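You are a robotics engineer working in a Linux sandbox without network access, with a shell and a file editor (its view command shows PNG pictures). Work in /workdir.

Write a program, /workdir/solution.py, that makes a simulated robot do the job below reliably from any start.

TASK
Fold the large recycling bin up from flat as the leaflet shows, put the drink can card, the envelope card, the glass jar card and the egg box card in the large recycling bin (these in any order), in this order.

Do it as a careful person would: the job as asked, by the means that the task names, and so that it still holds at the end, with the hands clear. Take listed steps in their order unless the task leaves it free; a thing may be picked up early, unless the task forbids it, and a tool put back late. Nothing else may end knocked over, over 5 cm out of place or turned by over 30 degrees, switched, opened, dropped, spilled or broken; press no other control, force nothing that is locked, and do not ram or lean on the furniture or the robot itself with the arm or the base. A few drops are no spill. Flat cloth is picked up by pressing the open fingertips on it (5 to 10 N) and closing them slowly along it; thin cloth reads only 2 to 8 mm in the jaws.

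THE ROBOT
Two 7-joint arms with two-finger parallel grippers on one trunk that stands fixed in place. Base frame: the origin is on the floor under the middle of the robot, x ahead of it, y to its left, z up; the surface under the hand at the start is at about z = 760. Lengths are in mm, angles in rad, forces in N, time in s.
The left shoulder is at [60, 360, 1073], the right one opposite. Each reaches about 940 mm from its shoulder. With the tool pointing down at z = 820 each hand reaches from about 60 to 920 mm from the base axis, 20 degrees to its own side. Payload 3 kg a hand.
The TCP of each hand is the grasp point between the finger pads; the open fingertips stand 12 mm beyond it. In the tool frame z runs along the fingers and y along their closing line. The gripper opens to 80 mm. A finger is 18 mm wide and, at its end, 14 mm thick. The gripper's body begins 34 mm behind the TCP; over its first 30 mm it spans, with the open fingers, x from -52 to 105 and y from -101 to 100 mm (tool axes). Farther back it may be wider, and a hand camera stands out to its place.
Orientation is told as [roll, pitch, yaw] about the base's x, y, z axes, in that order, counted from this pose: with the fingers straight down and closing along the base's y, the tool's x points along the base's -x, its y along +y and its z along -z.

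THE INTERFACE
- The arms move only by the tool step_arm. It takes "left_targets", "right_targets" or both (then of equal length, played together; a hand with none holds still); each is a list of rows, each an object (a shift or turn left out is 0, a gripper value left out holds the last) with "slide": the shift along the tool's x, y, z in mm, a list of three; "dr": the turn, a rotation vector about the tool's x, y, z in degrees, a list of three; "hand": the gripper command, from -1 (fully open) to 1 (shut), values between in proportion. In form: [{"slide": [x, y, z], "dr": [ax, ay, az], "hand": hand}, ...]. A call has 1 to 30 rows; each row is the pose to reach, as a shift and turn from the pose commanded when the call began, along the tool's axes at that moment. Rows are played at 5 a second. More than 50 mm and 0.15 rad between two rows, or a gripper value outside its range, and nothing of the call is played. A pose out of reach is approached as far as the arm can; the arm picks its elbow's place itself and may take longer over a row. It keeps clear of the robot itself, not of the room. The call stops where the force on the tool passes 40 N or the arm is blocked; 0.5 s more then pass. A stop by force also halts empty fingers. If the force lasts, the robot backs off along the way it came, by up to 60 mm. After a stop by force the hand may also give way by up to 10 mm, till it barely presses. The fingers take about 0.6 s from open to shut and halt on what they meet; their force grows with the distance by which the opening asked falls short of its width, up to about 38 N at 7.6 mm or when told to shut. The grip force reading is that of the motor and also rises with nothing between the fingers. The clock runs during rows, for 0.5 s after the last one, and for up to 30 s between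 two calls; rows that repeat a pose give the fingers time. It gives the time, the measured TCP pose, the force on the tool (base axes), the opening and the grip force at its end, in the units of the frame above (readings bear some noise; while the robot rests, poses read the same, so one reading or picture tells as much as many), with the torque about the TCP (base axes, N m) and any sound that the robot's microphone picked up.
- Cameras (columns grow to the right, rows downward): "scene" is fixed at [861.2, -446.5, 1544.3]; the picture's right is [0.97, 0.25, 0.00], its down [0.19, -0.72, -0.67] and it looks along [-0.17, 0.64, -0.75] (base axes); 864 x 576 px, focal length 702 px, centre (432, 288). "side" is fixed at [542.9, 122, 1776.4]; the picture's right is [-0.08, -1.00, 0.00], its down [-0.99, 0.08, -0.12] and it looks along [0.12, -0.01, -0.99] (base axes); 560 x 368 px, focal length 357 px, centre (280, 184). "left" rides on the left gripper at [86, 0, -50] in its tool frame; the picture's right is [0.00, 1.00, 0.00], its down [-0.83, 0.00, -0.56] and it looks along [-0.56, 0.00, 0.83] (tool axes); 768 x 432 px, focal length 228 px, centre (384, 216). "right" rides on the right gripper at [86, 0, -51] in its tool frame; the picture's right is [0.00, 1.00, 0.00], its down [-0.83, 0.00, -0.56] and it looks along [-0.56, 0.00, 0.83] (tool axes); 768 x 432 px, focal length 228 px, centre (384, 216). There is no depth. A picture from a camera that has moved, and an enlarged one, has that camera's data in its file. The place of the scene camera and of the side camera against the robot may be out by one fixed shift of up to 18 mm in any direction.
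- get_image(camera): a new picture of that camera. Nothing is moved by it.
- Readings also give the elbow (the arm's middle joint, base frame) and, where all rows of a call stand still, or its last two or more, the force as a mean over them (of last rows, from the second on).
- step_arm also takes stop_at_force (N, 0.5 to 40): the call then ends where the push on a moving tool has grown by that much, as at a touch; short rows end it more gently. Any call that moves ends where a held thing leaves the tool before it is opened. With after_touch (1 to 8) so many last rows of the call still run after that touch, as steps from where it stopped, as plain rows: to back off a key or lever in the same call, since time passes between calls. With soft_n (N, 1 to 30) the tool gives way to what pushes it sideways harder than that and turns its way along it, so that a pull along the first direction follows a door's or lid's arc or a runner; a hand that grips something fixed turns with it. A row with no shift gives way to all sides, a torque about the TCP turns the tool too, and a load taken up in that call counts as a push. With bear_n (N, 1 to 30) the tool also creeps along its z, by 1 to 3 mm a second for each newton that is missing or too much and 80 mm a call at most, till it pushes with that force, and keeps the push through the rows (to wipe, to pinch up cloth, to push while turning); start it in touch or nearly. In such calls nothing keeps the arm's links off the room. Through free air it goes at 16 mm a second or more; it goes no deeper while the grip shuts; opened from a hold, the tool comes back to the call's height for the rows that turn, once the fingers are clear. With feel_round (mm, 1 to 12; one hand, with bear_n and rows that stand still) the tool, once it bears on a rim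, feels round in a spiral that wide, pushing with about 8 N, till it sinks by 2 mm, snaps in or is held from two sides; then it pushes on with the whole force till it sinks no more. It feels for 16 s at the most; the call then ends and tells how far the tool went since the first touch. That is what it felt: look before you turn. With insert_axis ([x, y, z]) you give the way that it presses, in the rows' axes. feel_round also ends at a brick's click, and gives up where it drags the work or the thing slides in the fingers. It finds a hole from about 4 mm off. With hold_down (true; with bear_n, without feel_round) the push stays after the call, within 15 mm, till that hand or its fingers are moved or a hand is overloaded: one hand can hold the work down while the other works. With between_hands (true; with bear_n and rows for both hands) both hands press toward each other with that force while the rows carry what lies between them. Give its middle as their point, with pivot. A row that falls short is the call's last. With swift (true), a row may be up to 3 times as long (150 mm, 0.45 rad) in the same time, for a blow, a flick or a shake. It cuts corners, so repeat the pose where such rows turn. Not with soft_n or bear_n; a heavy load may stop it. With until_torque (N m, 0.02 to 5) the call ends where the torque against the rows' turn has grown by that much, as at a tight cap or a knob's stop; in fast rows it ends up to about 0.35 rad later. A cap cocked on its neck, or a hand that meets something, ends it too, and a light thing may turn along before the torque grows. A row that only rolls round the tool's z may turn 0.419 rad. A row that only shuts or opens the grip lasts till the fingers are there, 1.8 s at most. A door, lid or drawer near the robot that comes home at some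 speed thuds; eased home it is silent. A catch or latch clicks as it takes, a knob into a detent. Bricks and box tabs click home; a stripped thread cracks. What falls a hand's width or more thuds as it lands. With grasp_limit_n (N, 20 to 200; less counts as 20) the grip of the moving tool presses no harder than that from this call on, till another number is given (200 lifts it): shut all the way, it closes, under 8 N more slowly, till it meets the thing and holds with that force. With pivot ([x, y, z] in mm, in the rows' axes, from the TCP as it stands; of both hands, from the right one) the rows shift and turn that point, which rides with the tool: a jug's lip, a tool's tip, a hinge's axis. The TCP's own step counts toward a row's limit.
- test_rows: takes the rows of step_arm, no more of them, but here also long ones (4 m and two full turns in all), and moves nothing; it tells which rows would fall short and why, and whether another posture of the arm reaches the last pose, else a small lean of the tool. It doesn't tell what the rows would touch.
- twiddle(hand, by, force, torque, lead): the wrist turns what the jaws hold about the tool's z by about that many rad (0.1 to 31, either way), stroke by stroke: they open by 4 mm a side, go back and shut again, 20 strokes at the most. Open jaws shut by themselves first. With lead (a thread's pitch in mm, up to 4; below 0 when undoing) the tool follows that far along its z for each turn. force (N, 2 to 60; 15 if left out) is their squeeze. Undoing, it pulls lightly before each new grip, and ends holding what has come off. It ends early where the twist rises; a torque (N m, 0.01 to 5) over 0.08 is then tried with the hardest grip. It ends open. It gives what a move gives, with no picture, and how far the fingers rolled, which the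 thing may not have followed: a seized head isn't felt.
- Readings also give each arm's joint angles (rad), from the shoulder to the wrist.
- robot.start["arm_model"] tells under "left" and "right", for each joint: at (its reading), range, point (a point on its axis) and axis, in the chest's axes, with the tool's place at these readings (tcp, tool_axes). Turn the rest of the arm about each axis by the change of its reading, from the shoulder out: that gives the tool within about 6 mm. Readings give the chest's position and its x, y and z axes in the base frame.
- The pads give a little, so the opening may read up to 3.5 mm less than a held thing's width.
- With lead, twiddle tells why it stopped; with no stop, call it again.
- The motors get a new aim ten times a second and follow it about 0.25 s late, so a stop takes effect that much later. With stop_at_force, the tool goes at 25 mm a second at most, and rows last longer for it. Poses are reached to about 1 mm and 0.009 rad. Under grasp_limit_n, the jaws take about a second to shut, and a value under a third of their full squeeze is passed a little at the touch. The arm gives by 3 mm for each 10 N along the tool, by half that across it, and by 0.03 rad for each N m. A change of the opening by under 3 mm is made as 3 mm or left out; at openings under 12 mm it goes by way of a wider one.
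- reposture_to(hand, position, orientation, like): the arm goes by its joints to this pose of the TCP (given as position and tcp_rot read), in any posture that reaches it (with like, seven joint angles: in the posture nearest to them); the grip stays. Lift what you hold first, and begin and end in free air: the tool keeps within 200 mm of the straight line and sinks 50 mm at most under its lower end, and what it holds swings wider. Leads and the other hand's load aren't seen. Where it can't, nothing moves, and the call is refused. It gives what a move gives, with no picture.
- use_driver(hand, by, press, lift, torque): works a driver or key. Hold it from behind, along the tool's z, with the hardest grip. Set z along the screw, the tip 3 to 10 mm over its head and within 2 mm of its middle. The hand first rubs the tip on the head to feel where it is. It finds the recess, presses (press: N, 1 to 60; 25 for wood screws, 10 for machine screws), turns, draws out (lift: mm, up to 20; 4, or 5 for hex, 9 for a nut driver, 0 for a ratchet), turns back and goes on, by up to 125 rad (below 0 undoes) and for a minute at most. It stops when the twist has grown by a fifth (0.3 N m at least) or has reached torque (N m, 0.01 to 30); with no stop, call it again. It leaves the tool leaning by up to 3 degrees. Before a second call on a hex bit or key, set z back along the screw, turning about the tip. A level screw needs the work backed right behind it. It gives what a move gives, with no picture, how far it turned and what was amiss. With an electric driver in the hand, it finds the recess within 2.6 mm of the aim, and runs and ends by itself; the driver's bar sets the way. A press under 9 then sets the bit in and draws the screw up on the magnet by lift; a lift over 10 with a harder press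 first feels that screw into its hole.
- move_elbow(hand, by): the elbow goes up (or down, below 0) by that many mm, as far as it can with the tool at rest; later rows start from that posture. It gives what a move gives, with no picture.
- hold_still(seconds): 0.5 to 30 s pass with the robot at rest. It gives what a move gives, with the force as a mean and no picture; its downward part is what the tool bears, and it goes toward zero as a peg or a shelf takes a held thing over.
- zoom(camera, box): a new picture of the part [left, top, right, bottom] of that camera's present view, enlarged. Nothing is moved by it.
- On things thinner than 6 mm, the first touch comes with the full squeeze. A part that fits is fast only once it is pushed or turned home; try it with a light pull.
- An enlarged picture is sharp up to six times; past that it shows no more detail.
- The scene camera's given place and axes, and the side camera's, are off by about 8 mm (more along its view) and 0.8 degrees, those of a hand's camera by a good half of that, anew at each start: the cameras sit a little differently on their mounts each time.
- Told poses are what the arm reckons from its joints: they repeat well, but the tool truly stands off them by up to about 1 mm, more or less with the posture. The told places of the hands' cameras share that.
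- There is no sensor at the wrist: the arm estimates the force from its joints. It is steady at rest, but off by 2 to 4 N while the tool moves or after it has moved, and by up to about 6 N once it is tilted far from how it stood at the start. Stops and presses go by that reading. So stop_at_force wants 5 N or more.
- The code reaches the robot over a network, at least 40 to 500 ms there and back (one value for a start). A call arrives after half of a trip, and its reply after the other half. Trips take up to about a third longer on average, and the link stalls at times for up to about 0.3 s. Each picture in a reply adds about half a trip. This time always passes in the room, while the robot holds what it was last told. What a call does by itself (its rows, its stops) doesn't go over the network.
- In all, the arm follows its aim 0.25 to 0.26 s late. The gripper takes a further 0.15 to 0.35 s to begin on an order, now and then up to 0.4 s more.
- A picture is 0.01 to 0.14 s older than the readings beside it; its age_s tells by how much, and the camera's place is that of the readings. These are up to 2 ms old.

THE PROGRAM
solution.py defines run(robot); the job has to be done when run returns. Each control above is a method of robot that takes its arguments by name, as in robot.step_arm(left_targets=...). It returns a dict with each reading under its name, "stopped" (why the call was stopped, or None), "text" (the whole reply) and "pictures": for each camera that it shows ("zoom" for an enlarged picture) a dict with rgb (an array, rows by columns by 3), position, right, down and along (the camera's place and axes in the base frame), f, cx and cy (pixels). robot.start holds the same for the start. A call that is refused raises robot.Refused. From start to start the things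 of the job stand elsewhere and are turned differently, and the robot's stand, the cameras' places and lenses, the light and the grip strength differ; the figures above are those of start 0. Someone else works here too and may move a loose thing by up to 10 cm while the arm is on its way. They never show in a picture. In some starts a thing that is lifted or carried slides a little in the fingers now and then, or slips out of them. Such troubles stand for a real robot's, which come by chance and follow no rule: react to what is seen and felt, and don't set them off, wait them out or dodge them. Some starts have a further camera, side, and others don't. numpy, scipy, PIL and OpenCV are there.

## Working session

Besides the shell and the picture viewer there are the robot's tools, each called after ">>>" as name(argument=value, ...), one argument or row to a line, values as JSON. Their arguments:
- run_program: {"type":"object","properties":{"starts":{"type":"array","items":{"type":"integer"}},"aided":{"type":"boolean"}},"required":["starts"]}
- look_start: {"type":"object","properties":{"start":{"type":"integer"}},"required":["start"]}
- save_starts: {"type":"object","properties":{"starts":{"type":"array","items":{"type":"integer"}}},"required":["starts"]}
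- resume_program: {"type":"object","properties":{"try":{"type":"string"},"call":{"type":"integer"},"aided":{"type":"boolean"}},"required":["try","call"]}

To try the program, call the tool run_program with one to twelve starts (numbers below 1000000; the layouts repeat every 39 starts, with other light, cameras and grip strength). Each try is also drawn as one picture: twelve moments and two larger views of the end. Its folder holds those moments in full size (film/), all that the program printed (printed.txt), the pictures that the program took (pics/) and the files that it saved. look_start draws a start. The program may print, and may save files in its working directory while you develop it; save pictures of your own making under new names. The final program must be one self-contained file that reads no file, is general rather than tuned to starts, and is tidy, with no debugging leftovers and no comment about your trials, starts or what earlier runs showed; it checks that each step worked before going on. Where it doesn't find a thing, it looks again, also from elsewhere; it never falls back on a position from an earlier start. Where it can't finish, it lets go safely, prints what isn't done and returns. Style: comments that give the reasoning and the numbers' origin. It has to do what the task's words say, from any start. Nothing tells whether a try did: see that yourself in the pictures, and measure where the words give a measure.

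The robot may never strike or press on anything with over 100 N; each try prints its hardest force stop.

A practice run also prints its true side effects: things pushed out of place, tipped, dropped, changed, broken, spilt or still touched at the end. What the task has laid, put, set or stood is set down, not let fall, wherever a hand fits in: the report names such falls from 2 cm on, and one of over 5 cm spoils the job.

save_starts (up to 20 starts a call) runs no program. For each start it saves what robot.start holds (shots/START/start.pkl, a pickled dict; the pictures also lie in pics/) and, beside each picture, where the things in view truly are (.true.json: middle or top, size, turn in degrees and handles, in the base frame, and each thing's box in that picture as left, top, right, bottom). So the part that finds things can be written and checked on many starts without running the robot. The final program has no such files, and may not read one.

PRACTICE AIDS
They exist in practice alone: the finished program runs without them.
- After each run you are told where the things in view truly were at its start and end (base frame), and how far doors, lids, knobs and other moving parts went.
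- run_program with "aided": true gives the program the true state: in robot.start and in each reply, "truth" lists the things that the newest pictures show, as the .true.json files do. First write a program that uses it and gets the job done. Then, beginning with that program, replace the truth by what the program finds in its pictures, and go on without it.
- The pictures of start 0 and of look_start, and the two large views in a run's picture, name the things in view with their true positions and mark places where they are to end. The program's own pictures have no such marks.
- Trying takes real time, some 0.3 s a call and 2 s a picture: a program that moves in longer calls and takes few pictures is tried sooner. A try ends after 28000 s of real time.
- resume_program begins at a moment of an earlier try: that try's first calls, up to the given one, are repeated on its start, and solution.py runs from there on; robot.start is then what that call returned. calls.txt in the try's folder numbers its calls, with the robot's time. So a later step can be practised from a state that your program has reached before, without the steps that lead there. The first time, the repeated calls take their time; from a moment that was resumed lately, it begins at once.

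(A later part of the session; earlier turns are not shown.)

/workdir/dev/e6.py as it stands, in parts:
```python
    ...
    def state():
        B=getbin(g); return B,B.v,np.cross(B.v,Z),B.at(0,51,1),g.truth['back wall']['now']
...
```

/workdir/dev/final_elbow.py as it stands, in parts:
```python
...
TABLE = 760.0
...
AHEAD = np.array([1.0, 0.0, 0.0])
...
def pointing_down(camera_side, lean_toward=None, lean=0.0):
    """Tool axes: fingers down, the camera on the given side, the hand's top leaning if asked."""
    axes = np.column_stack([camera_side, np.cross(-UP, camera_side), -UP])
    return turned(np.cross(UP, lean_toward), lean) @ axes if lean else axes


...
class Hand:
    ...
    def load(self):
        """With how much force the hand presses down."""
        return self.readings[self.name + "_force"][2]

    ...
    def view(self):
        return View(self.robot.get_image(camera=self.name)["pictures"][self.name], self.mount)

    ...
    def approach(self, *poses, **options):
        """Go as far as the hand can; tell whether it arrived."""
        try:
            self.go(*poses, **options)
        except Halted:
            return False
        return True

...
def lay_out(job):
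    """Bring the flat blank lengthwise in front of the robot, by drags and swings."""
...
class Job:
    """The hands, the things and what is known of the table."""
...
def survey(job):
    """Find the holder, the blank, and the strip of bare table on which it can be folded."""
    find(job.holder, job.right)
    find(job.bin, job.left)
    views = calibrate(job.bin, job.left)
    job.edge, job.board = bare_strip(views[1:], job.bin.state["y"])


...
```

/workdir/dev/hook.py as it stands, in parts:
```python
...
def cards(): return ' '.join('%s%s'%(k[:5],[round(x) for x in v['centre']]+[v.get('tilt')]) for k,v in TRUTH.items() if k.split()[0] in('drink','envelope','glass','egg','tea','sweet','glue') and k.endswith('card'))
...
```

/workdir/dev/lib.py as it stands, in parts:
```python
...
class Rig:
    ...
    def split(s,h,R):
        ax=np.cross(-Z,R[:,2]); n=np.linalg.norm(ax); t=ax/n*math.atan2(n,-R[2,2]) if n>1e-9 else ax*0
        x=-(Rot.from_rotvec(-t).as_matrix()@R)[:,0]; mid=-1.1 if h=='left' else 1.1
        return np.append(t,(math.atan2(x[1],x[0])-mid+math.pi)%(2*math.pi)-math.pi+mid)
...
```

>>> run_program(
  starts=[500204,500205,500206,500212,500213,500110],
  aided=true,
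)

```text
start 500204: the program ran to its end; ended at 318 s after 169 calls; force stops 0; side effects: none; picture: runs/109_start500204/film.png
truly, at the start (base frame, mm): large recycling bin middle [659.0, 117.0, 762.0], turned -175.0 degrees; drink can card middle [575.0, -252.0, 786.0], turned -95.0 degrees; large recycling bin top [659.0, 113.0, 763.0], turned -175.0 degrees; envelope card middle [568.0, -344.0, 786.0], turned -95.0 degrees; glass jar card middle [629.0, -279.0, 786.0], turned -95.0 degrees; egg box card middle [622.0, -371.0, 786.0], turned -95.0 degrees; sweet wrapper card middle [564.0, -390.0, 786.0], turned -95.0 degrees; tea bag card middle [572.0, -298.0, 786.0], turned -95.0 degrees; large recycling bin right outer wall middle [555.0, 108.0, 761.0], turned to 0.6 degrees (shut 90.0, open 0.0); large recycling bin right wall top middle [524.0, 105.0, 761.0], turned to 0.2 degrees (shut 90.0, open 0.0); large recycling bin right inner wall middle [494.0, 103.0, 761.0], turned to 0.1 degrees (shut 90.0, open 0.0); large recycling bin right back ear middle [570.0, 31.0, 761.0], turned to 0.2 degrees (shut 90.0, open 0.0); glue tube card middle [626.0, -325.0, 786.0], turned -95.0 degrees; large recycling bin right front ear middle [557.0, 186.0, 761.0], turned to 0.2 degrees (shut 90.0, open 0.0); card holder middle [598.0, -323.0, 769.0], turned -95.0 degrees; large recycling bin back wall middle [666.0, 38.0, 762.0], turned to -0.0 degrees (shut 90.0, open 0.0)
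truly, at the end (base frame, mm): large recycling bin middle [501.0, 191.0, 761.0], turned -89.0 degrees; drink can card middle [575.0, -252.0, 786.0], turned -95.0 degrees; large recycling bin top [505.0, 191.0, 762.0], turned -89.0 degrees; envelope card middle [568.0, -344.0, 786.0], turned -95.0 degrees; glass jar card middle [629.0, -279.0, 786.0], turned -95.0 degrees; egg box card middle [622.0, -371.0, 786.0], turned -95.0 degrees; large recycling bin right outer wall middle [503.0, 86.0, 761.0], turned to -0.0 degrees (shut 90.0, open 0.0); large recycling bin right back ear middle [580.0, 97.0, 761.0], turned to 0.3 degrees (shut 90.0, open 0.0); large recycling bin right wall top middle [503.0, 56.0, 761.0], turned to 0.0 degrees (shut 90.0, open 0.0); large recycling bin right inner wall middle [504.0, 25.0, 761.0], turned to 0.0 degrees (shut 90.0, open 0.0); large recycling bin back wall middle [581.0, 192.0, 761.0], turned to 0.2 degrees (shut 90.0, open 0.0); large recycling bin right front ear middle [425.0, 94.0, 761.0], turned to 0.4 degrees (shut 90.0, open 0.0); large recycling bin front wall middle [422.0, 190.0, 761.0], turned to 0.2 degrees (shut 90.0, open 0.0); large recycling bin left back ear middle [577.0, 288.0, 761.0], turned to 0.6 degrees (shut 90.0, open 0.0); tea bag card middle [572.0, -298.0, 786.0], turned -95.0 degrees; large recycling bin left outer wall middle [499.0, 295.0, 761.0], turned to 0.0 degrees (shut 90.0, open 0.0)
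truly, parts that move: large recycling bin right outer wall turns from 90 (shut) to 0 (open) degrees: 0.6 at the start, -0.6 to 0.6 on the way, -0 at the end; large recycling bin right wall top turns from 90 (shut) to 0 (open) degrees: 0.2 at the start, -0.1 to 0.2 on the way, 0 at the end; large recycling bin right inner wall turns from 90 (shut) to 0 (open) degrees: 0.1 at the start, 0 to 0.1 on the way, 0 at the end; large recycling bin right back ear turns from 90 (shut) to 0 (open) degrees: 0.2 at the start, 0.2 to 0.6 on the way, 0.3 at the end; large recycling bin right front ear turns from 90 (shut) to 0 (open) degrees: 0.2 at the start, 0.2 to 0.6 on the way, 0.4 at the end; large recycling bin back wall turns from 90 (shut) to 0 (open) degrees: -0 at the start, -0 to 0.4 on the way, 0.2 at the end; large recycling bin front wall turns from 90 (shut) to 0 (open) degrees: -0 at the start, -0 to 0.7 on the way, 0.2 at the end; large recycling bin left front ear turns from 90 (shut) to 0 (open) degrees: -0 at the start, -0 to 0.7 on the way, 0.5 at the end
D179:0.69 D76:0.99 d56:0.96 s50:47 d67:0.92 s37:34 d16:0.92
board 751.0 {'banana peel card': [[749, 123, -67, 1], [781, 124, -66, 1]]}
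s22:21 d59:0.89 s-18:-17 s-22:-22 d66:0.74 s22:21 d19:1.08 s22:21 d56:0.87 s-20:-19 s-22:-22 d66:0.62 s22:20 d25:1.14 s22:22 d55:0.78 s-21:-20

start 500205: the program ran to its end; ended at 262 s after 139 calls; force stops 0; side effects: none; picture: runs/109_start500205/film.png
truly, at the start (base frame, mm): large recycling bin middle [681.0, 96.0, 763.0], turned -161.0 degrees; drink can card middle [716.0, -179.0, 786.0], turned 127.0 degrees; large recycling bin top [682.0, 92.0, 764.0], turned -161.0 degrees; envelope card middle [660.0, -106.0, 786.0], turned 127.0 degrees; glass jar card middle [657.0, -195.0, 786.0], turned 127.0 degrees; egg box card middle [602.0, -121.0, 786.0], turned 127.0 degrees; glue tube card middle [630.0, -158.0, 786.0], turned 127.0 degrees; card holder middle [652.0, -141.0, 769.0], turned 127.0 degrees; sweet wrapper card middle [633.0, -69.0, 786.0], turned 127.0 degrees; tea bag card middle [688.0, -143.0, 786.0], turned 127.0 degrees; large recycling bin right front ear middle [565.0, 139.0, 761.0], turned to 0.1 degrees (shut 90.0, open 0.0); large recycling bin front wall middle [655.0, 171.0, 762.0], turned to -0.0 degrees (shut 90.0, open 0.0); large recycling bin right back ear middle [616.0, -9.0, 762.0], turned to -0.0 degrees (shut 90.0, open 0.0); large recycling bin right inner wall middle [525.0, 42.0, 761.0], turned to -0.0 degrees (shut 90.0, open 0.0); large recycling bin right outer wall middle [582.0, 62.0, 762.0], turned to 0.1 degrees (shut 90.0, open 0.0); large recycling bin left front ear middle [746.0, 201.0, 763.0], turned to -0.0 degrees (shut 90.0, open 0.0)
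truly, at the end (base frame, mm): large recycling bin middle [609.0, 218.0, 761.0], turned -89.0 degrees; drink can card middle [716.0, -179.0, 786.0], turned 127.0 degrees; large recycling bin top [613.0, 218.0, 762.0], turned -89.0 degrees; envelope card middle [660.0, -106.0, 786.0], turned 127.0 degrees; glass jar card middle [657.0, -195.0, 786.0], turned 127.0 degrees; egg box card middle [602.0, -121.0, 786.0], turned 127.0 degrees; large recycling bin right outer wall middle [610.0, 114.0, 761.0], turned to -0.0 degrees (shut 90.0, open 0.0); large recycling bin right back ear middle [688.0, 124.0, 761.0], turned to 0.3 degrees (shut 90.0, open 0.0); large recycling bin right wall top middle [611.0, 83.0, 761.0], turned to -0.0 degrees (shut 90.0, open 0.0); large recycling bin right inner wall middle [611.0, 53.0, 761.0], turned to 0.0 degrees (shut 90.0, open 0.0); large recycling bin back wall middle [689.0, 219.0, 761.0], turned to 0.2 degrees (shut 90.0, open 0.0); large recycling bin right front ear middle [532.0, 122.0, 761.0], turned to 0.3 degrees (shut 90.0, open 0.0); large recycling bin front wall middle [529.0, 217.0, 761.0], turned to 0.2 degrees (shut 90.0, open 0.0); large recycling bin left back ear middle [686.0, 315.0, 761.0], turned to 0.4 degrees (shut 90.0, open 0.0); large recycling bin left outer wall middle [608.0, 323.0, 761.0], turned to 0.0 degrees (shut 90.0, open 0.0); sweet wrapper card middle [633.0, -69.0, 786.0], turned 127.0 degrees
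truly, parts that move: large recycling bin right front ear turns from 90 (shut) to 0 (open) degrees: 0.1 at the start, 0.1 to 0.4 on the way, 0.3 at the end; large recycling bin front wall turns from 90 (shut) to 0 (open) degrees: -0 at the start, -0 to 0.3 on the way, 0.2 at the end; large recycling bin right back ear turns from 90 (shut) to 0 (open) degrees: -0 at the start, -0 to 0.4 on the way, 0.3 at the end; large recycling bin right inner wall turns from 90 (shut) to 0 (open) degrees: -0 at the start, -0.1 to -0 on the way, 0 at the end; large recycling bin right outer wall turns from 90 (shut) to 0 (open) degrees: 0.1 at the start, -0.1 to 0.3 on the way, -0 at the end; large recycling bin left front ear turns from 90 (shut) to 0 (open) degrees: -0 at the start, -0 to 0.3 on the way, 0.3 at the end; large recycling bin right wall top turns from 90 (shut) to 0 (open) degrees: 0 at the start, -0.1 to 0 on the way, -0 at the end; large recycling bin back wall turns from 90 (shut) to 0 (open) degrees: -0 at the start, -0 to 0.4 on the way, 0.2 at the end
D100:0.95 d105:0.91 s50:47 d70:1.05 s19:18
board 849.0 {'banana peel card': [[822, 89, -62, 0], [817, 90, -61, 0]]}
s22:22 d57:0.93 s-21:-21 s-22:-22 d65:0.89 s20:19 s22:21 d64:0.71 s-21:-20 d20:1.12 s-22:-21 d57:0.80 s21:20 s22:22 d70:0.93 s-20:-19

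start 500206: the program ran to its end; ended at 294 s after 164 calls; force stops 0; side effects: card banana peel was pushed out of place; picture: runs/109_start500206/film.png
truly, at the start (base frame, mm): large recycling bin middle [702.0, 229.0, 762.0], turned -180.0 degrees; drink can card middle [623.0, -121.0, 786.0], turned 19.0 degrees; large recycling bin top [702.0, 225.0, 763.0], turned -180.0 degrees; envelope card middle [710.0, -91.0, 786.0], turned 19.0 degrees; glass jar card middle [627.0, -61.0, 786.0], turned 19.0 degrees; egg box card middle [714.0, -31.0, 786.0], turned 19.0 degrees; tea bag card middle [667.0, -106.0, 786.0], turned 19.0 degrees; glue tube card middle [671.0, -46.0, 786.0], turned 19.0 degrees; card holder middle [680.0, -72.0, 769.0], turned 19.0 degrees; large recycling bin right outer wall middle [597.0, 228.0, 761.0], turned to 0.4 degrees (shut 90.0, open 0.0); large recycling bin right front ear middle [606.0, 306.0, 761.0], turned to 0.1 degrees (shut 90.0, open 0.0); large recycling bin front wall middle [701.0, 309.0, 762.0], turned to -0.0 degrees (shut 90.0, open 0.0); large recycling bin right wall top middle [566.0, 228.0, 761.0], turned to 0.1 degrees (shut 90.0, open 0.0); sweet wrapper card middle [754.0, -77.0, 786.0], turned 19.0 degrees; large recycling bin right inner wall middle [536.0, 228.0, 761.0], turned to 0.1 degrees (shut 90.0, open 0.0); large recycling bin right back ear middle [606.0, 151.0, 761.0], turned to 0.4 degrees (shut 90.0, open 0.0)
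truly, at the end (base frame, mm): large recycling bin middle [550.0, 271.0, 761.0], turned -89.0 degrees; drink can card middle [623.0, -121.0, 786.0], turned 19.0 degrees; large recycling bin top [554.0, 271.0, 762.0], turned -89.0 degrees; envelope card middle [710.0, -91.0, 786.0], turned 19.0 degrees; glass jar card middle [627.0, -61.0, 786.0], turned 19.0 degrees; egg box card middle [714.0, -31.0, 786.0], turned 19.0 degrees; large recycling bin right outer wall middle [552.0, 166.0, 761.0], turned to -0.0 degrees (shut 90.0, open 0.0); large recycling bin right back ear middle [630.0, 177.0, 761.0], turned to 0.3 degrees (shut 90.0, open 0.0); large recycling bin right wall top middle [552.0, 136.0, 761.0], turned to -0.0 degrees (shut 90.0, open 0.0); large recycling bin right inner wall middle [553.0, 105.0, 761.0], turned to 0.0 degrees (shut 90.0, open 0.0); large recycling bin back wall middle [630.0, 272.0, 761.0], turned to 0.1 degrees (shut 90.0, open 0.0); large recycling bin right front ear middle [474.0, 174.0, 761.0], turned to 0.5 degrees (shut 90.0, open 0.0); large recycling bin front wall middle [471.0, 270.0, 761.0], turned to 0.2 degrees (shut 90.0, open 0.0); large recycling bin left back ear middle [626.0, 368.0, 761.0], turned to 0.5 degrees (shut 90.0, open 0.0); large recycling bin left outer wall middle [548.0, 375.0, 761.0], turned to 0.0 degrees (shut 90.0, open 0.0); large recycling bin left front ear middle [471.0, 365.0, 761.0], turned to 0.5 degrees (shut 90.0, open 0.0)
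truly, parts that move: large recycling bin right outer wall turns from 90 (shut) to 0 (open) degrees: 0.4 at the start, -0.2 to 0.4 on the way, -0 at the end; large recycling bin right front ear turns from 90 (shut) to 0 (open) degrees: 0.1 at the start, 0.1 to 0.6 on the way, 0.5 at the end; large recycling bin front wall turns from 90 (shut) to 0 (open) degrees: -0 at the start, -0 to 0.4 on the way, 0.2 at the end; large recycling bin right wall top turns from 90 (shut) to 0 (open) degrees: 0.1 at the start, -0.1 to 0.1 on the way, -0 at the end; large recycling bin right inner wall turns from 90 (shut) to 0 (open) degrees: 0.1 at the start, -0 to 0.1 on the way, 0 at the end; large recycling bin right back ear turns from 90 (shut) to 0 (open) degrees: 0.4 at the start, 0.3 to 0.5 on the way, 0.3 at the end; large recycling bin back wall turns from 90 (shut) to 0 (open) degrees: -0 at the start, -0 to 0.3 on the way, 0.1 at the end; large recycling bin left front ear turns from 90 (shut) to 0 (open) degrees: -0 at the start, -0 to 0.6 on the way, 0.5 at the end
D173:0.87 D43:0.57 d50:0.86 s50:48 d74:1.01 s40:38 d18:0.98
board 802.0 {'banana peel card': [[847, 274, -59, 1], [790, 268, -82, 1], [796, 270, -89, 1], [801, 280, -123, 0]]}
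s22:22 d59:0.94 s-19:-19 s-22:-22 d67:0.70 s21:20 d20:1.00 s22:22 d61:0.78 s-21:-20 d15:1.19 s-22:-22 d57:0.86 s19:17 s22:22 d68:0.86 s-22:-21

start 500212: the program ran to its end; ended at 311 s after 180 calls; force stops 2, the hardest at 40 N; side effects: none; picture: runs/109_start500212/film.png
truly, at the start (base frame, mm): large recycling bin middle [573.0, 141.0, 763.0], turned 163.0 degrees; drink can card middle [434.0, -155.0, 786.0], turned -5.0 degrees; large recycling bin top [572.0, 137.0, 764.0], turned 163.0 degrees; envelope card middle [525.0, -162.0, 786.0], turned -5.0 degrees; glass jar card middle [461.0, -101.0, 786.0], turned -5.0 degrees; egg box card middle [553.0, -108.0, 786.0], turned -5.0 degrees; sweet wrapper card middle [571.0, -166.0, 786.0], turned -5.0 degrees; tea bag card middle [479.0, -158.0, 786.0], turned -5.0 degrees; glue tube card middle [507.0, -104.0, 786.0], turned -5.0 degrees; large recycling bin right front ear middle [505.0, 244.0, 761.0], turned to 0.2 degrees (shut 90.0, open 0.0); large recycling bin front wall middle [597.0, 217.0, 762.0], turned to 0.0 degrees (shut 90.0, open 0.0); card holder middle [505.0, -132.0, 769.0], turned -5.0 degrees; large recycling bin right outer wall middle [473.0, 172.0, 762.0], turned to 0.2 degrees (shut 90.0, open 0.0); large recycling bin right wall top middle [444.0, 182.0, 761.0], turned to 0.1 degrees (shut 90.0, open 0.0); large recycling bin right inner wall middle [415.0, 191.0, 761.0], turned to 0.1 degrees (shut 90.0, open 0.0); large recycling bin left front ear middle [687.0, 187.0, 763.0], turned to -0.0 degrees (shut 90.0, open 0.0)
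truly, at the end (base frame, mm): large recycling bin middle [524.0, 226.0, 761.0], turned 91.0 degrees; drink can card middle [434.0, -155.0, 786.0], turned -5.0 degrees; large recycling bin top [520.0, 226.0, 762.0], turned 91.0 degrees; envelope card middle [525.0, -162.0, 786.0], turned -5.0 degrees; glass jar card middle [461.0, -101.0, 786.0], turned -5.0 degrees; egg box card middle [553.0, -108.0, 786.0], turned -5.0 degrees; large recycling bin back wall middle [444.0, 225.0, 761.0], turned to 0.3 degrees (shut 90.0, open 0.0); large recycling bin left back ear middle [447.0, 130.0, 761.0], turned to 0.5 degrees (shut 90.0, open 0.0); large recycling bin right back ear middle [445.0, 321.0, 761.0], turned to 0.3 degrees (shut 90.0, open 0.0); large recycling bin left outer wall middle [525.0, 121.0, 761.0], turned to 0.0 degrees (shut 90.0, open 0.0); large recycling bin right outer wall middle [523.0, 330.0, 761.0], turned to 0.0 degrees (shut 90.0, open 0.0); large recycling bin front wall middle [603.0, 227.0, 761.0], turned to 0.2 degrees (shut 90.0, open 0.0); large recycling bin left wall top middle [525.0, 91.0, 761.0], turned to -0.0 degrees (shut 90.0, open 0.0); large recycling bin right wall top middle [522.0, 361.0, 761.0], turned to -0.0 degrees (shut 90.0, open 0.0); large recycling bin left front ear middle [603.0, 131.0, 761.0], turned to 0.5 degrees (shut 90.0, open 0.0); large recycling bin right front ear middle [601.0, 322.0, 761.0], turned to 0.4 degrees (shut 90.0, open 0.0)
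truly, parts that move: large recycling bin right front ear turns from 90 (shut) to 0 (open) degrees: 0.2 at the start, 0.2 to 0.6 on the way, 0.4 at the end; large recycling bin front wall turns from 90 (shut) to 0 (open) degrees: 0 at the start, 0 to 0.4 on the way, 0.2 at the end; large recycling bin right outer wall turns from 90 (shut) to 0 (open) degrees: 0.2 at the start, -0.3 to 0.4 on the way, 0 at the end; large recycling bin right wall top turns from 90 (shut) to 0 (open) degrees: 0.1 at the start, -0.1 to 0.1 on the way, -0 at the end; large recycling bin right inner wall turns from 90 (shut) to 0 (open) degrees: 0.1 at the start, -0.1 to 0.1 on the way, 0 at the end; large recycling bin left front ear turns from 90 (shut) to 0 (open) degrees: -0 at the start, -0 to 0.7 on the way, 0.5 at the end; large recycling bin right back ear turns from 90 (shut) to 0 (open) degrees: -0 at the start, -0 to 0.3 on the way, 0.3 at the end; large recycling bin back wall turns from 90 (shut) to 0 (open) degrees: -0 at the start, -0 to 0.3 on the way, 0.3 at the end
STOP 84.6 [481.7, 243.0, 776.7]
STOP 85.6 [482.9, 242.4, 780.4]
D142:0.94 d111:0.93 d51:0.83 s-50:-48 d111:0.64 d44:1.08 s-20:-19
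board 700.0 {'banana peel card': [[677, 49, -80, 0], [663, 51, -69, 0], [662, 53, -69, 0], [694, 53, -69, 0]]}
s22:21 d49:0.81 s-23:-21 d23:0.79 s-22:-22 d60:0.74 s19:18 d17:1.02 s22:22 d50:0.92 s-23:-21 d16:0.82 s-22:-22 d57:0.88 s19:18 s22:22 d62:0.87 s-22:-21 d18:1.10

start 500213: the program ran to its end; ended at 321 s after 167 calls; force stops 0; side effects: card banana peel was pushed out of place; picture: runs/109_start500213/film.png
truly, at the start (base frame, mm): large recycling bin middle [584.0, 306.0, 762.0], turned -175.0 degrees; drink can card middle [568.0, -230.0, 786.0], turned 55.0 degrees; large recycling bin top [584.0, 302.0, 763.0], turned -175.0 degrees; envelope card middle [621.0, -155.0, 786.0], turned 55.0 degrees; glass jar card middle [536.0, -179.0, 786.0], turned 55.0 degrees; egg box card middle [589.0, -104.0, 786.0], turned 55.0 degrees; tea bag card middle [595.0, -193.0, 786.0], turned 55.0 degrees; glue tube card middle [563.0, -141.0, 786.0], turned 55.0 degrees; card holder middle [585.0, -158.0, 769.0], turned 55.0 degrees; large recycling bin back wall middle [590.0, 227.0, 762.0], turned to -0.0 degrees (shut 90.0, open 0.0); large recycling bin left back ear middle [686.0, 236.0, 763.0], turned to -0.0 degrees (shut 90.0, open 0.0); sweet wrapper card middle [648.0, -118.0, 786.0], turned 55.0 degrees; large recycling bin left outer wall middle [688.0, 315.0, 763.0], turned to 0.9 degrees (shut 90.0, open 0.0); large recycling bin right back ear middle [495.0, 221.0, 761.0], turned to 0.2 degrees (shut 90.0, open 0.0); large recycling bin left wall top middle [719.0, 317.0, 764.0], turned to 0.0 degrees (shut 90.0, open 0.0); banana peel card middle [745.0, 275.0, 762.0], turned -59.0 degrees
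truly, at the end (base frame, mm): large recycling bin middle [526.0, 217.0, 761.0], turned -89.0 degrees; drink can card middle [568.0, -230.0, 786.0], turned 55.0 degrees; large recycling bin top [530.0, 218.0, 762.0], turned -89.0 degrees; envelope card middle [621.0, -155.0, 786.0], turned 55.0 degrees; glass jar card middle [536.0, -179.0, 786.0], turned 55.0 degrees; egg box card middle [589.0, -104.0, 786.0], turned 55.0 degrees; large recycling bin front wall middle [447.0, 216.0, 761.0], turned to 0.1 degrees (shut 90.0, open 0.0); large recycling bin left front ear middle [446.0, 311.0, 761.0], turned to 0.2 degrees (shut 90.0, open 0.0); large recycling bin right front ear middle [450.0, 120.0, 761.0], turned to 0.3 degrees (shut 90.0, open 0.0); large recycling bin left outer wall middle [524.0, 322.0, 761.0], turned to 0.0 degrees (shut 90.0, open 0.0); large recycling bin right outer wall middle [528.0, 113.0, 761.0], turned to 0.0 degrees (shut 90.0, open 0.0); large recycling bin back wall middle [606.0, 219.0, 761.0], turned to 0.2 degrees (shut 90.0, open 0.0); large recycling bin left wall top middle [523.0, 353.0, 761.0], turned to -0.0 degrees (shut 90.0, open 0.0); large recycling bin right wall top middle [529.0, 82.0, 761.0], turned to -0.0 degrees (shut 90.0, open 0.0); large recycling bin left back ear middle [602.0, 315.0, 761.0], turned to 0.5 degrees (shut 90.0, open 0.0); large recycling bin right back ear middle [606.0, 123.0, 761.0], turned to 0.4 degrees (shut 90.0, open 0.0)
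truly, parts that move: large recycling bin back wall turns from 90 (shut) to 0 (open) degrees: -0 at the start, -0 to 0.3 on the way, 0.2 at the end; large recycling bin left back ear turns from 90 (shut) to 0 (open) degrees: -0 at the start, -0 to 0.7 on the way, 0.5 at the end; large recycling bin left outer wall turns from 90 (shut) to 0 (open) degrees: 0.9 at the start, 0 to 2.6 on the way, 0 at the end; large recycling bin right back ear turns from 90 (shut) to 0 (open) degrees: 0.2 at the start, 0.2 to 0.5 on the way, 0.4 at the end; large recycling bin left wall top turns from 90 (shut) to 0 (open) degrees: 0 at the start, 0 to 0.4 on the way, -0 at the end; large recycling bin right outer wall turns from 90 (shut) to 0 (open) degrees: 0.4 at the start, -0 to 0.4 on the way, 0 at the end; large recycling bin left inner wall turns from 90 (shut) to 0 (open) degrees: -0 at the start, -0 to 0.4 on the way, 0 at the end; large recycling bin right wall top turns from 90 (shut) to 0 (open) degrees: 0.2 at the start, -0.1 to 0.2 on the way, -0 at the end
D153:0.83 d127:0.89 s50:48 d71:1.03 s36:34 d55:1.00
board 700.0 {'banana peel card': [[745, 275, -59, 1], [718, 267, -94, 0]]}
s22:21 d53:0.92 s-19:-18 s-22:-22 d58:0.77 s22:21 d23:1.23 s22:22 d46:0.90 s-21:-20 s-22:-22 d65:0.84 s21:20 d18:0.61 s22:22 d57:0.79 s-20:-19 d19:1.22

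start 500110: the program ran to its end; ended at 291 s after 157 calls; force stops 0; side effects: none; picture: runs/109_start500110/film.png
truly, at the start (base frame, mm): large recycling bin middle [636.0, 174.0, 761.0], turned 148.0 degrees; drink can card middle [628.0, -218.0, 786.0], turned 117.0 degrees; large recycling bin top [634.0, 170.0, 762.0], turned 148.0 degrees; envelope card middle [587.0, -136.0, 786.0], turned 117.0 degrees; glass jar card middle [568.0, -223.0, 786.0], turned 117.0 degrees; egg box card middle [526.0, -141.0, 786.0], turned 117.0 degrees; large recycling bin right outer wall middle [547.0, 229.0, 761.0], turned to 0.6 degrees (shut 90.0, open 0.0); large recycling bin right wall top middle [521.0, 246.0, 761.0], turned to -0.1 degrees (shut 90.0, open 0.0); tea bag card middle [607.0, -177.0, 786.0], turned 117.0 degrees; large recycling bin right inner wall middle [496.0, 262.0, 761.0], turned to -0.1 degrees (shut 90.0, open 0.0); large recycling bin right back ear middle [513.0, 159.0, 761.0], turned to 0.4 degrees (shut 90.0, open 0.0); glue tube card middle [547.0, -182.0, 786.0], turned 117.0 degrees; large recycling bin right front ear middle [596.0, 291.0, 761.0], turned to 0.2 degrees (shut 90.0, open 0.0); large recycling bin back wall middle [593.0, 106.0, 761.0], turned to -0.0 degrees (shut 90.0, open 0.0); large recycling bin front wall middle [678.0, 241.0, 761.0], turned to -0.0 degrees (shut 90.0, open 0.0); card holder middle [572.0, -169.0, 769.0], turned 117.0 degrees
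truly, at the end (base frame, mm): large recycling bin middle [506.0, 225.0, 761.0], turned 91.0 degrees; drink can card middle [628.0, -218.0, 786.0], turned 117.0 degrees; large recycling bin top [502.0, 225.0, 762.0], turned 91.0 degrees; envelope card middle [587.0, -136.0, 786.0], turned 117.0 degrees; glass jar card middle [568.0, -223.0, 786.0], turned 117.0 degrees; egg box card middle [526.0, -141.0, 786.0], turned 117.0 degrees; large recycling bin left outer wall middle [508.0, 121.0, 761.0], turned to 0.0 degrees (shut 90.0, open 0.0); large recycling bin left front ear middle [586.0, 131.0, 761.0], turned to 0.4 degrees (shut 90.0, open 0.0); large recycling bin left wall top middle [509.0, 90.0, 761.0], turned to -0.0 degrees (shut 90.0, open 0.0); large recycling bin left inner wall middle [509.0, 60.0, 761.0], turned to 0.0 degrees (shut 90.0, open 0.0); large recycling bin front wall middle [586.0, 227.0, 761.0], turned to 0.2 degrees (shut 90.0, open 0.0); large recycling bin left back ear middle [430.0, 128.0, 761.0], turned to 0.3 degrees (shut 90.0, open 0.0); large recycling bin back wall middle [427.0, 224.0, 761.0], turned to 0.2 degrees (shut 90.0, open 0.0); large recycling bin right front ear middle [582.0, 322.0, 761.0], turned to 0.4 degrees (shut 90.0, open 0.0); large recycling bin right outer wall middle [504.0, 330.0, 761.0], turned to 0.0 degrees (shut 90.0, open 0.0); large recycling bin right back ear middle [426.0, 319.0, 761.0], turned to 0.4 degrees (shut 90.0, open 0.0)
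truly, parts that move: large recycling bin right outer wall turns from 90 (shut) to 0 (open) degrees: 0.6 at the start, 0 to 0.6 on the way, 0 at the end; large recycling bin right wall top turns from 90 (shut) to 0 (open) degrees: -0.1 at the start, -0.1 to -0 on the way, -0 at the end; large recycling bin right inner wall turns from 90 (shut) to 0 (open) degrees: -0.1 at the start, -0.1 to -0 on the way, 0 at the end; large recycling bin right back ear turns from 90 (shut) to 0 (open) degrees: 0.4 at the start, 0.4 to 0.5 on the way, 0.4 at the end; large recycling bin right front ear turns from 90 (shut) to 0 (open) degrees: 0.2 at the start, 0.2 to 0.4 on the way, 0.4 at the end; large recycling bin back wall turns from 90 (shut) to 0 (open) degrees: -0 at the start, -0 to 0.3 on the way, 0.2 at the end; large recycling bin front wall turns from 90 (shut) to 0 (open) degrees: -0 at the start, -0 to 0.3 on the way, 0.2 at the end; large recycling bin left back ear turns from 90 (shut) to 0 (open) degrees: -0 at the start, -0 to 0.3 on the way, 0.3 at the end
D153:0.54 D73:0.62 d71:0.83 d38:1.15 s-50:-47 d52:0.87 s-10:-10
board 751.0 {'banana peel card': [[795, 124, -59, 1], [779, 129, -39, 7]]}
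s22:21 d65:0.77 s-20:-19 d15:0.88 s-22:-22 d63:0.86 s22:20 s22:22 d68:0.95 s-20:-19 s-22:-22 d62:0.63 s21:20 d24:1.45 s22:22 d46:0.83 s-18:-16
```

```bash
cd /workdir && cp dev/final_elbow.py solution.py
```

```text
(no output)
```

```bash
cd /workdir && python3 - <<'EOF'
import glob, json
for d in sorted(glob.glob('shots/*'), key=lambda s:int(s.split('/')[1])):
    T={}
    for f in glob.glob(d+'/pics/*.true.json'):
        for t in json.load(open(f))['things']:
            if 'centre' in t: T[t['name']]=t
    zs=[t['centre'][2] for n,t in T.items() if 'large recycling bin' in n]
    if max(zs)>761.4:
        b=T['large recycling bin']
        print(d,b['centre'],b['yaw'],max(zs),T.get('banana peel card',{}).get('centre'))
EOF
cat > dev/e50.py <<'EOF'

# ---- dev only: strays
class _T:
    def __init__(s, r): s.r = r; s.start = r.start; s.Refused = r.Refused; s.cards = {}; s.tag = 'a'; s.see(r.start)
    def see(s, out):
        for t in out.get('truth') or []:
            if 'card' in t['name'] and 'centre' in t and t['centre'][2] < 775 and 'holder' not in t['name']:
                L = s.cards.setdefault(t['name'], [])
                now = [round(v) for v in t['centre'][:2]] + [round(t['yaw']), t.get('tilt'), s.tag]
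                if not L or abs(now[0] - L[-1][0]) + abs(now[1] - L[-1][1]) + abs(now[2] - L[-1][2]) > 2: L.append(now)
    def __getattr__(s, name):
        fn = getattr(s.r, name)
        def call(**k):
            out = fn(**k); s.see(out)
            if out.get('stopped') and 'limit' in out['stopped']: print('STOP', out['clock'], out['left_position'])
            return out
        return call
_drag, _psb = drag, put_strays_back
LOG = []
def drag(job, routes, gain, pace=8):
    job.left.robot.tag = 'D' if pace > 8 else 'd'
    r = _drag(job, routes, gain, pace)
    LOG.append(f"{'D' if pace > 8 else 'd'}{np.linalg.norm(routes[0]):.0f}:{r:.2f}")
    return r
def put_strays_back(job):
    _psb(job)
    job.left.robot.tag = 'P'
    job.left.approach((np.array([job.board - 40, job.bin.state['y'], TABLE + 150]), pointing_down(-AHEAD), 0))
    job.left.view()
    job.left.robot.tag = 'z'
def run(robot):
    robot = _T(robot)
    job = Job(robot)
    survey(job)
    lay_out(job)
    print(' '.join(LOG))
    print('board', job.board, {k: v for k, v in robot.cards.items() if len(v) > 1 or 'banana' in k})
EOF
cat dev/final_elbow.py dev/e50.py > solution.py && python -m py_compile solution.py; ls runs/109_start500206/pics | head -30
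```

```text
shots/7 [633.0, 70.0, 762.0] -144.0 763.0 None
shots/15 [738.0, 172.0, 762.0] 120.0 762.0 None
shots/20 [670.0, 137.0, 761.0] -148.0 764.0 None
shots/21 [589.0, 225.0, 762.0] -4.0 762.0 None
shots/22 [747.0, 343.0, 762.0] -46.0 762.0 None
shots/25 [599.0, 113.0, 763.0] -43.0 764.0 [745.0, 125.0, 762.0]
shots/29 [659.0, 117.0, 762.0] -175.0 762.0 None
shots/30 [681.0, 96.0, 763.0] -161.0 764.0 None
shots/31 [702.0, 229.0, 762.0] -180.0 762.0 None
shots/37 [573.0, 141.0, 763.0] 163.0 763.0 None
shots/38 [584.0, 306.0, 762.0] -175.0 762.0 None
000_left.json
000_left.png
000_right.json
000_right.png
000_scene.json
000_scene.png
000_side.json
000_side.png
002_right.json
002_right.png
004_left.json
004_left.png
007_left.json
007_left.png
009_left.json
009_left.png
012_left.json
012_left.png
019_left.json
019_left.png
027_left.json
027_left.png
029_left.json
029_left.png
043_left.json
043_left.png
052_left.json
052_left.png
060_left.json
060_left.png
```

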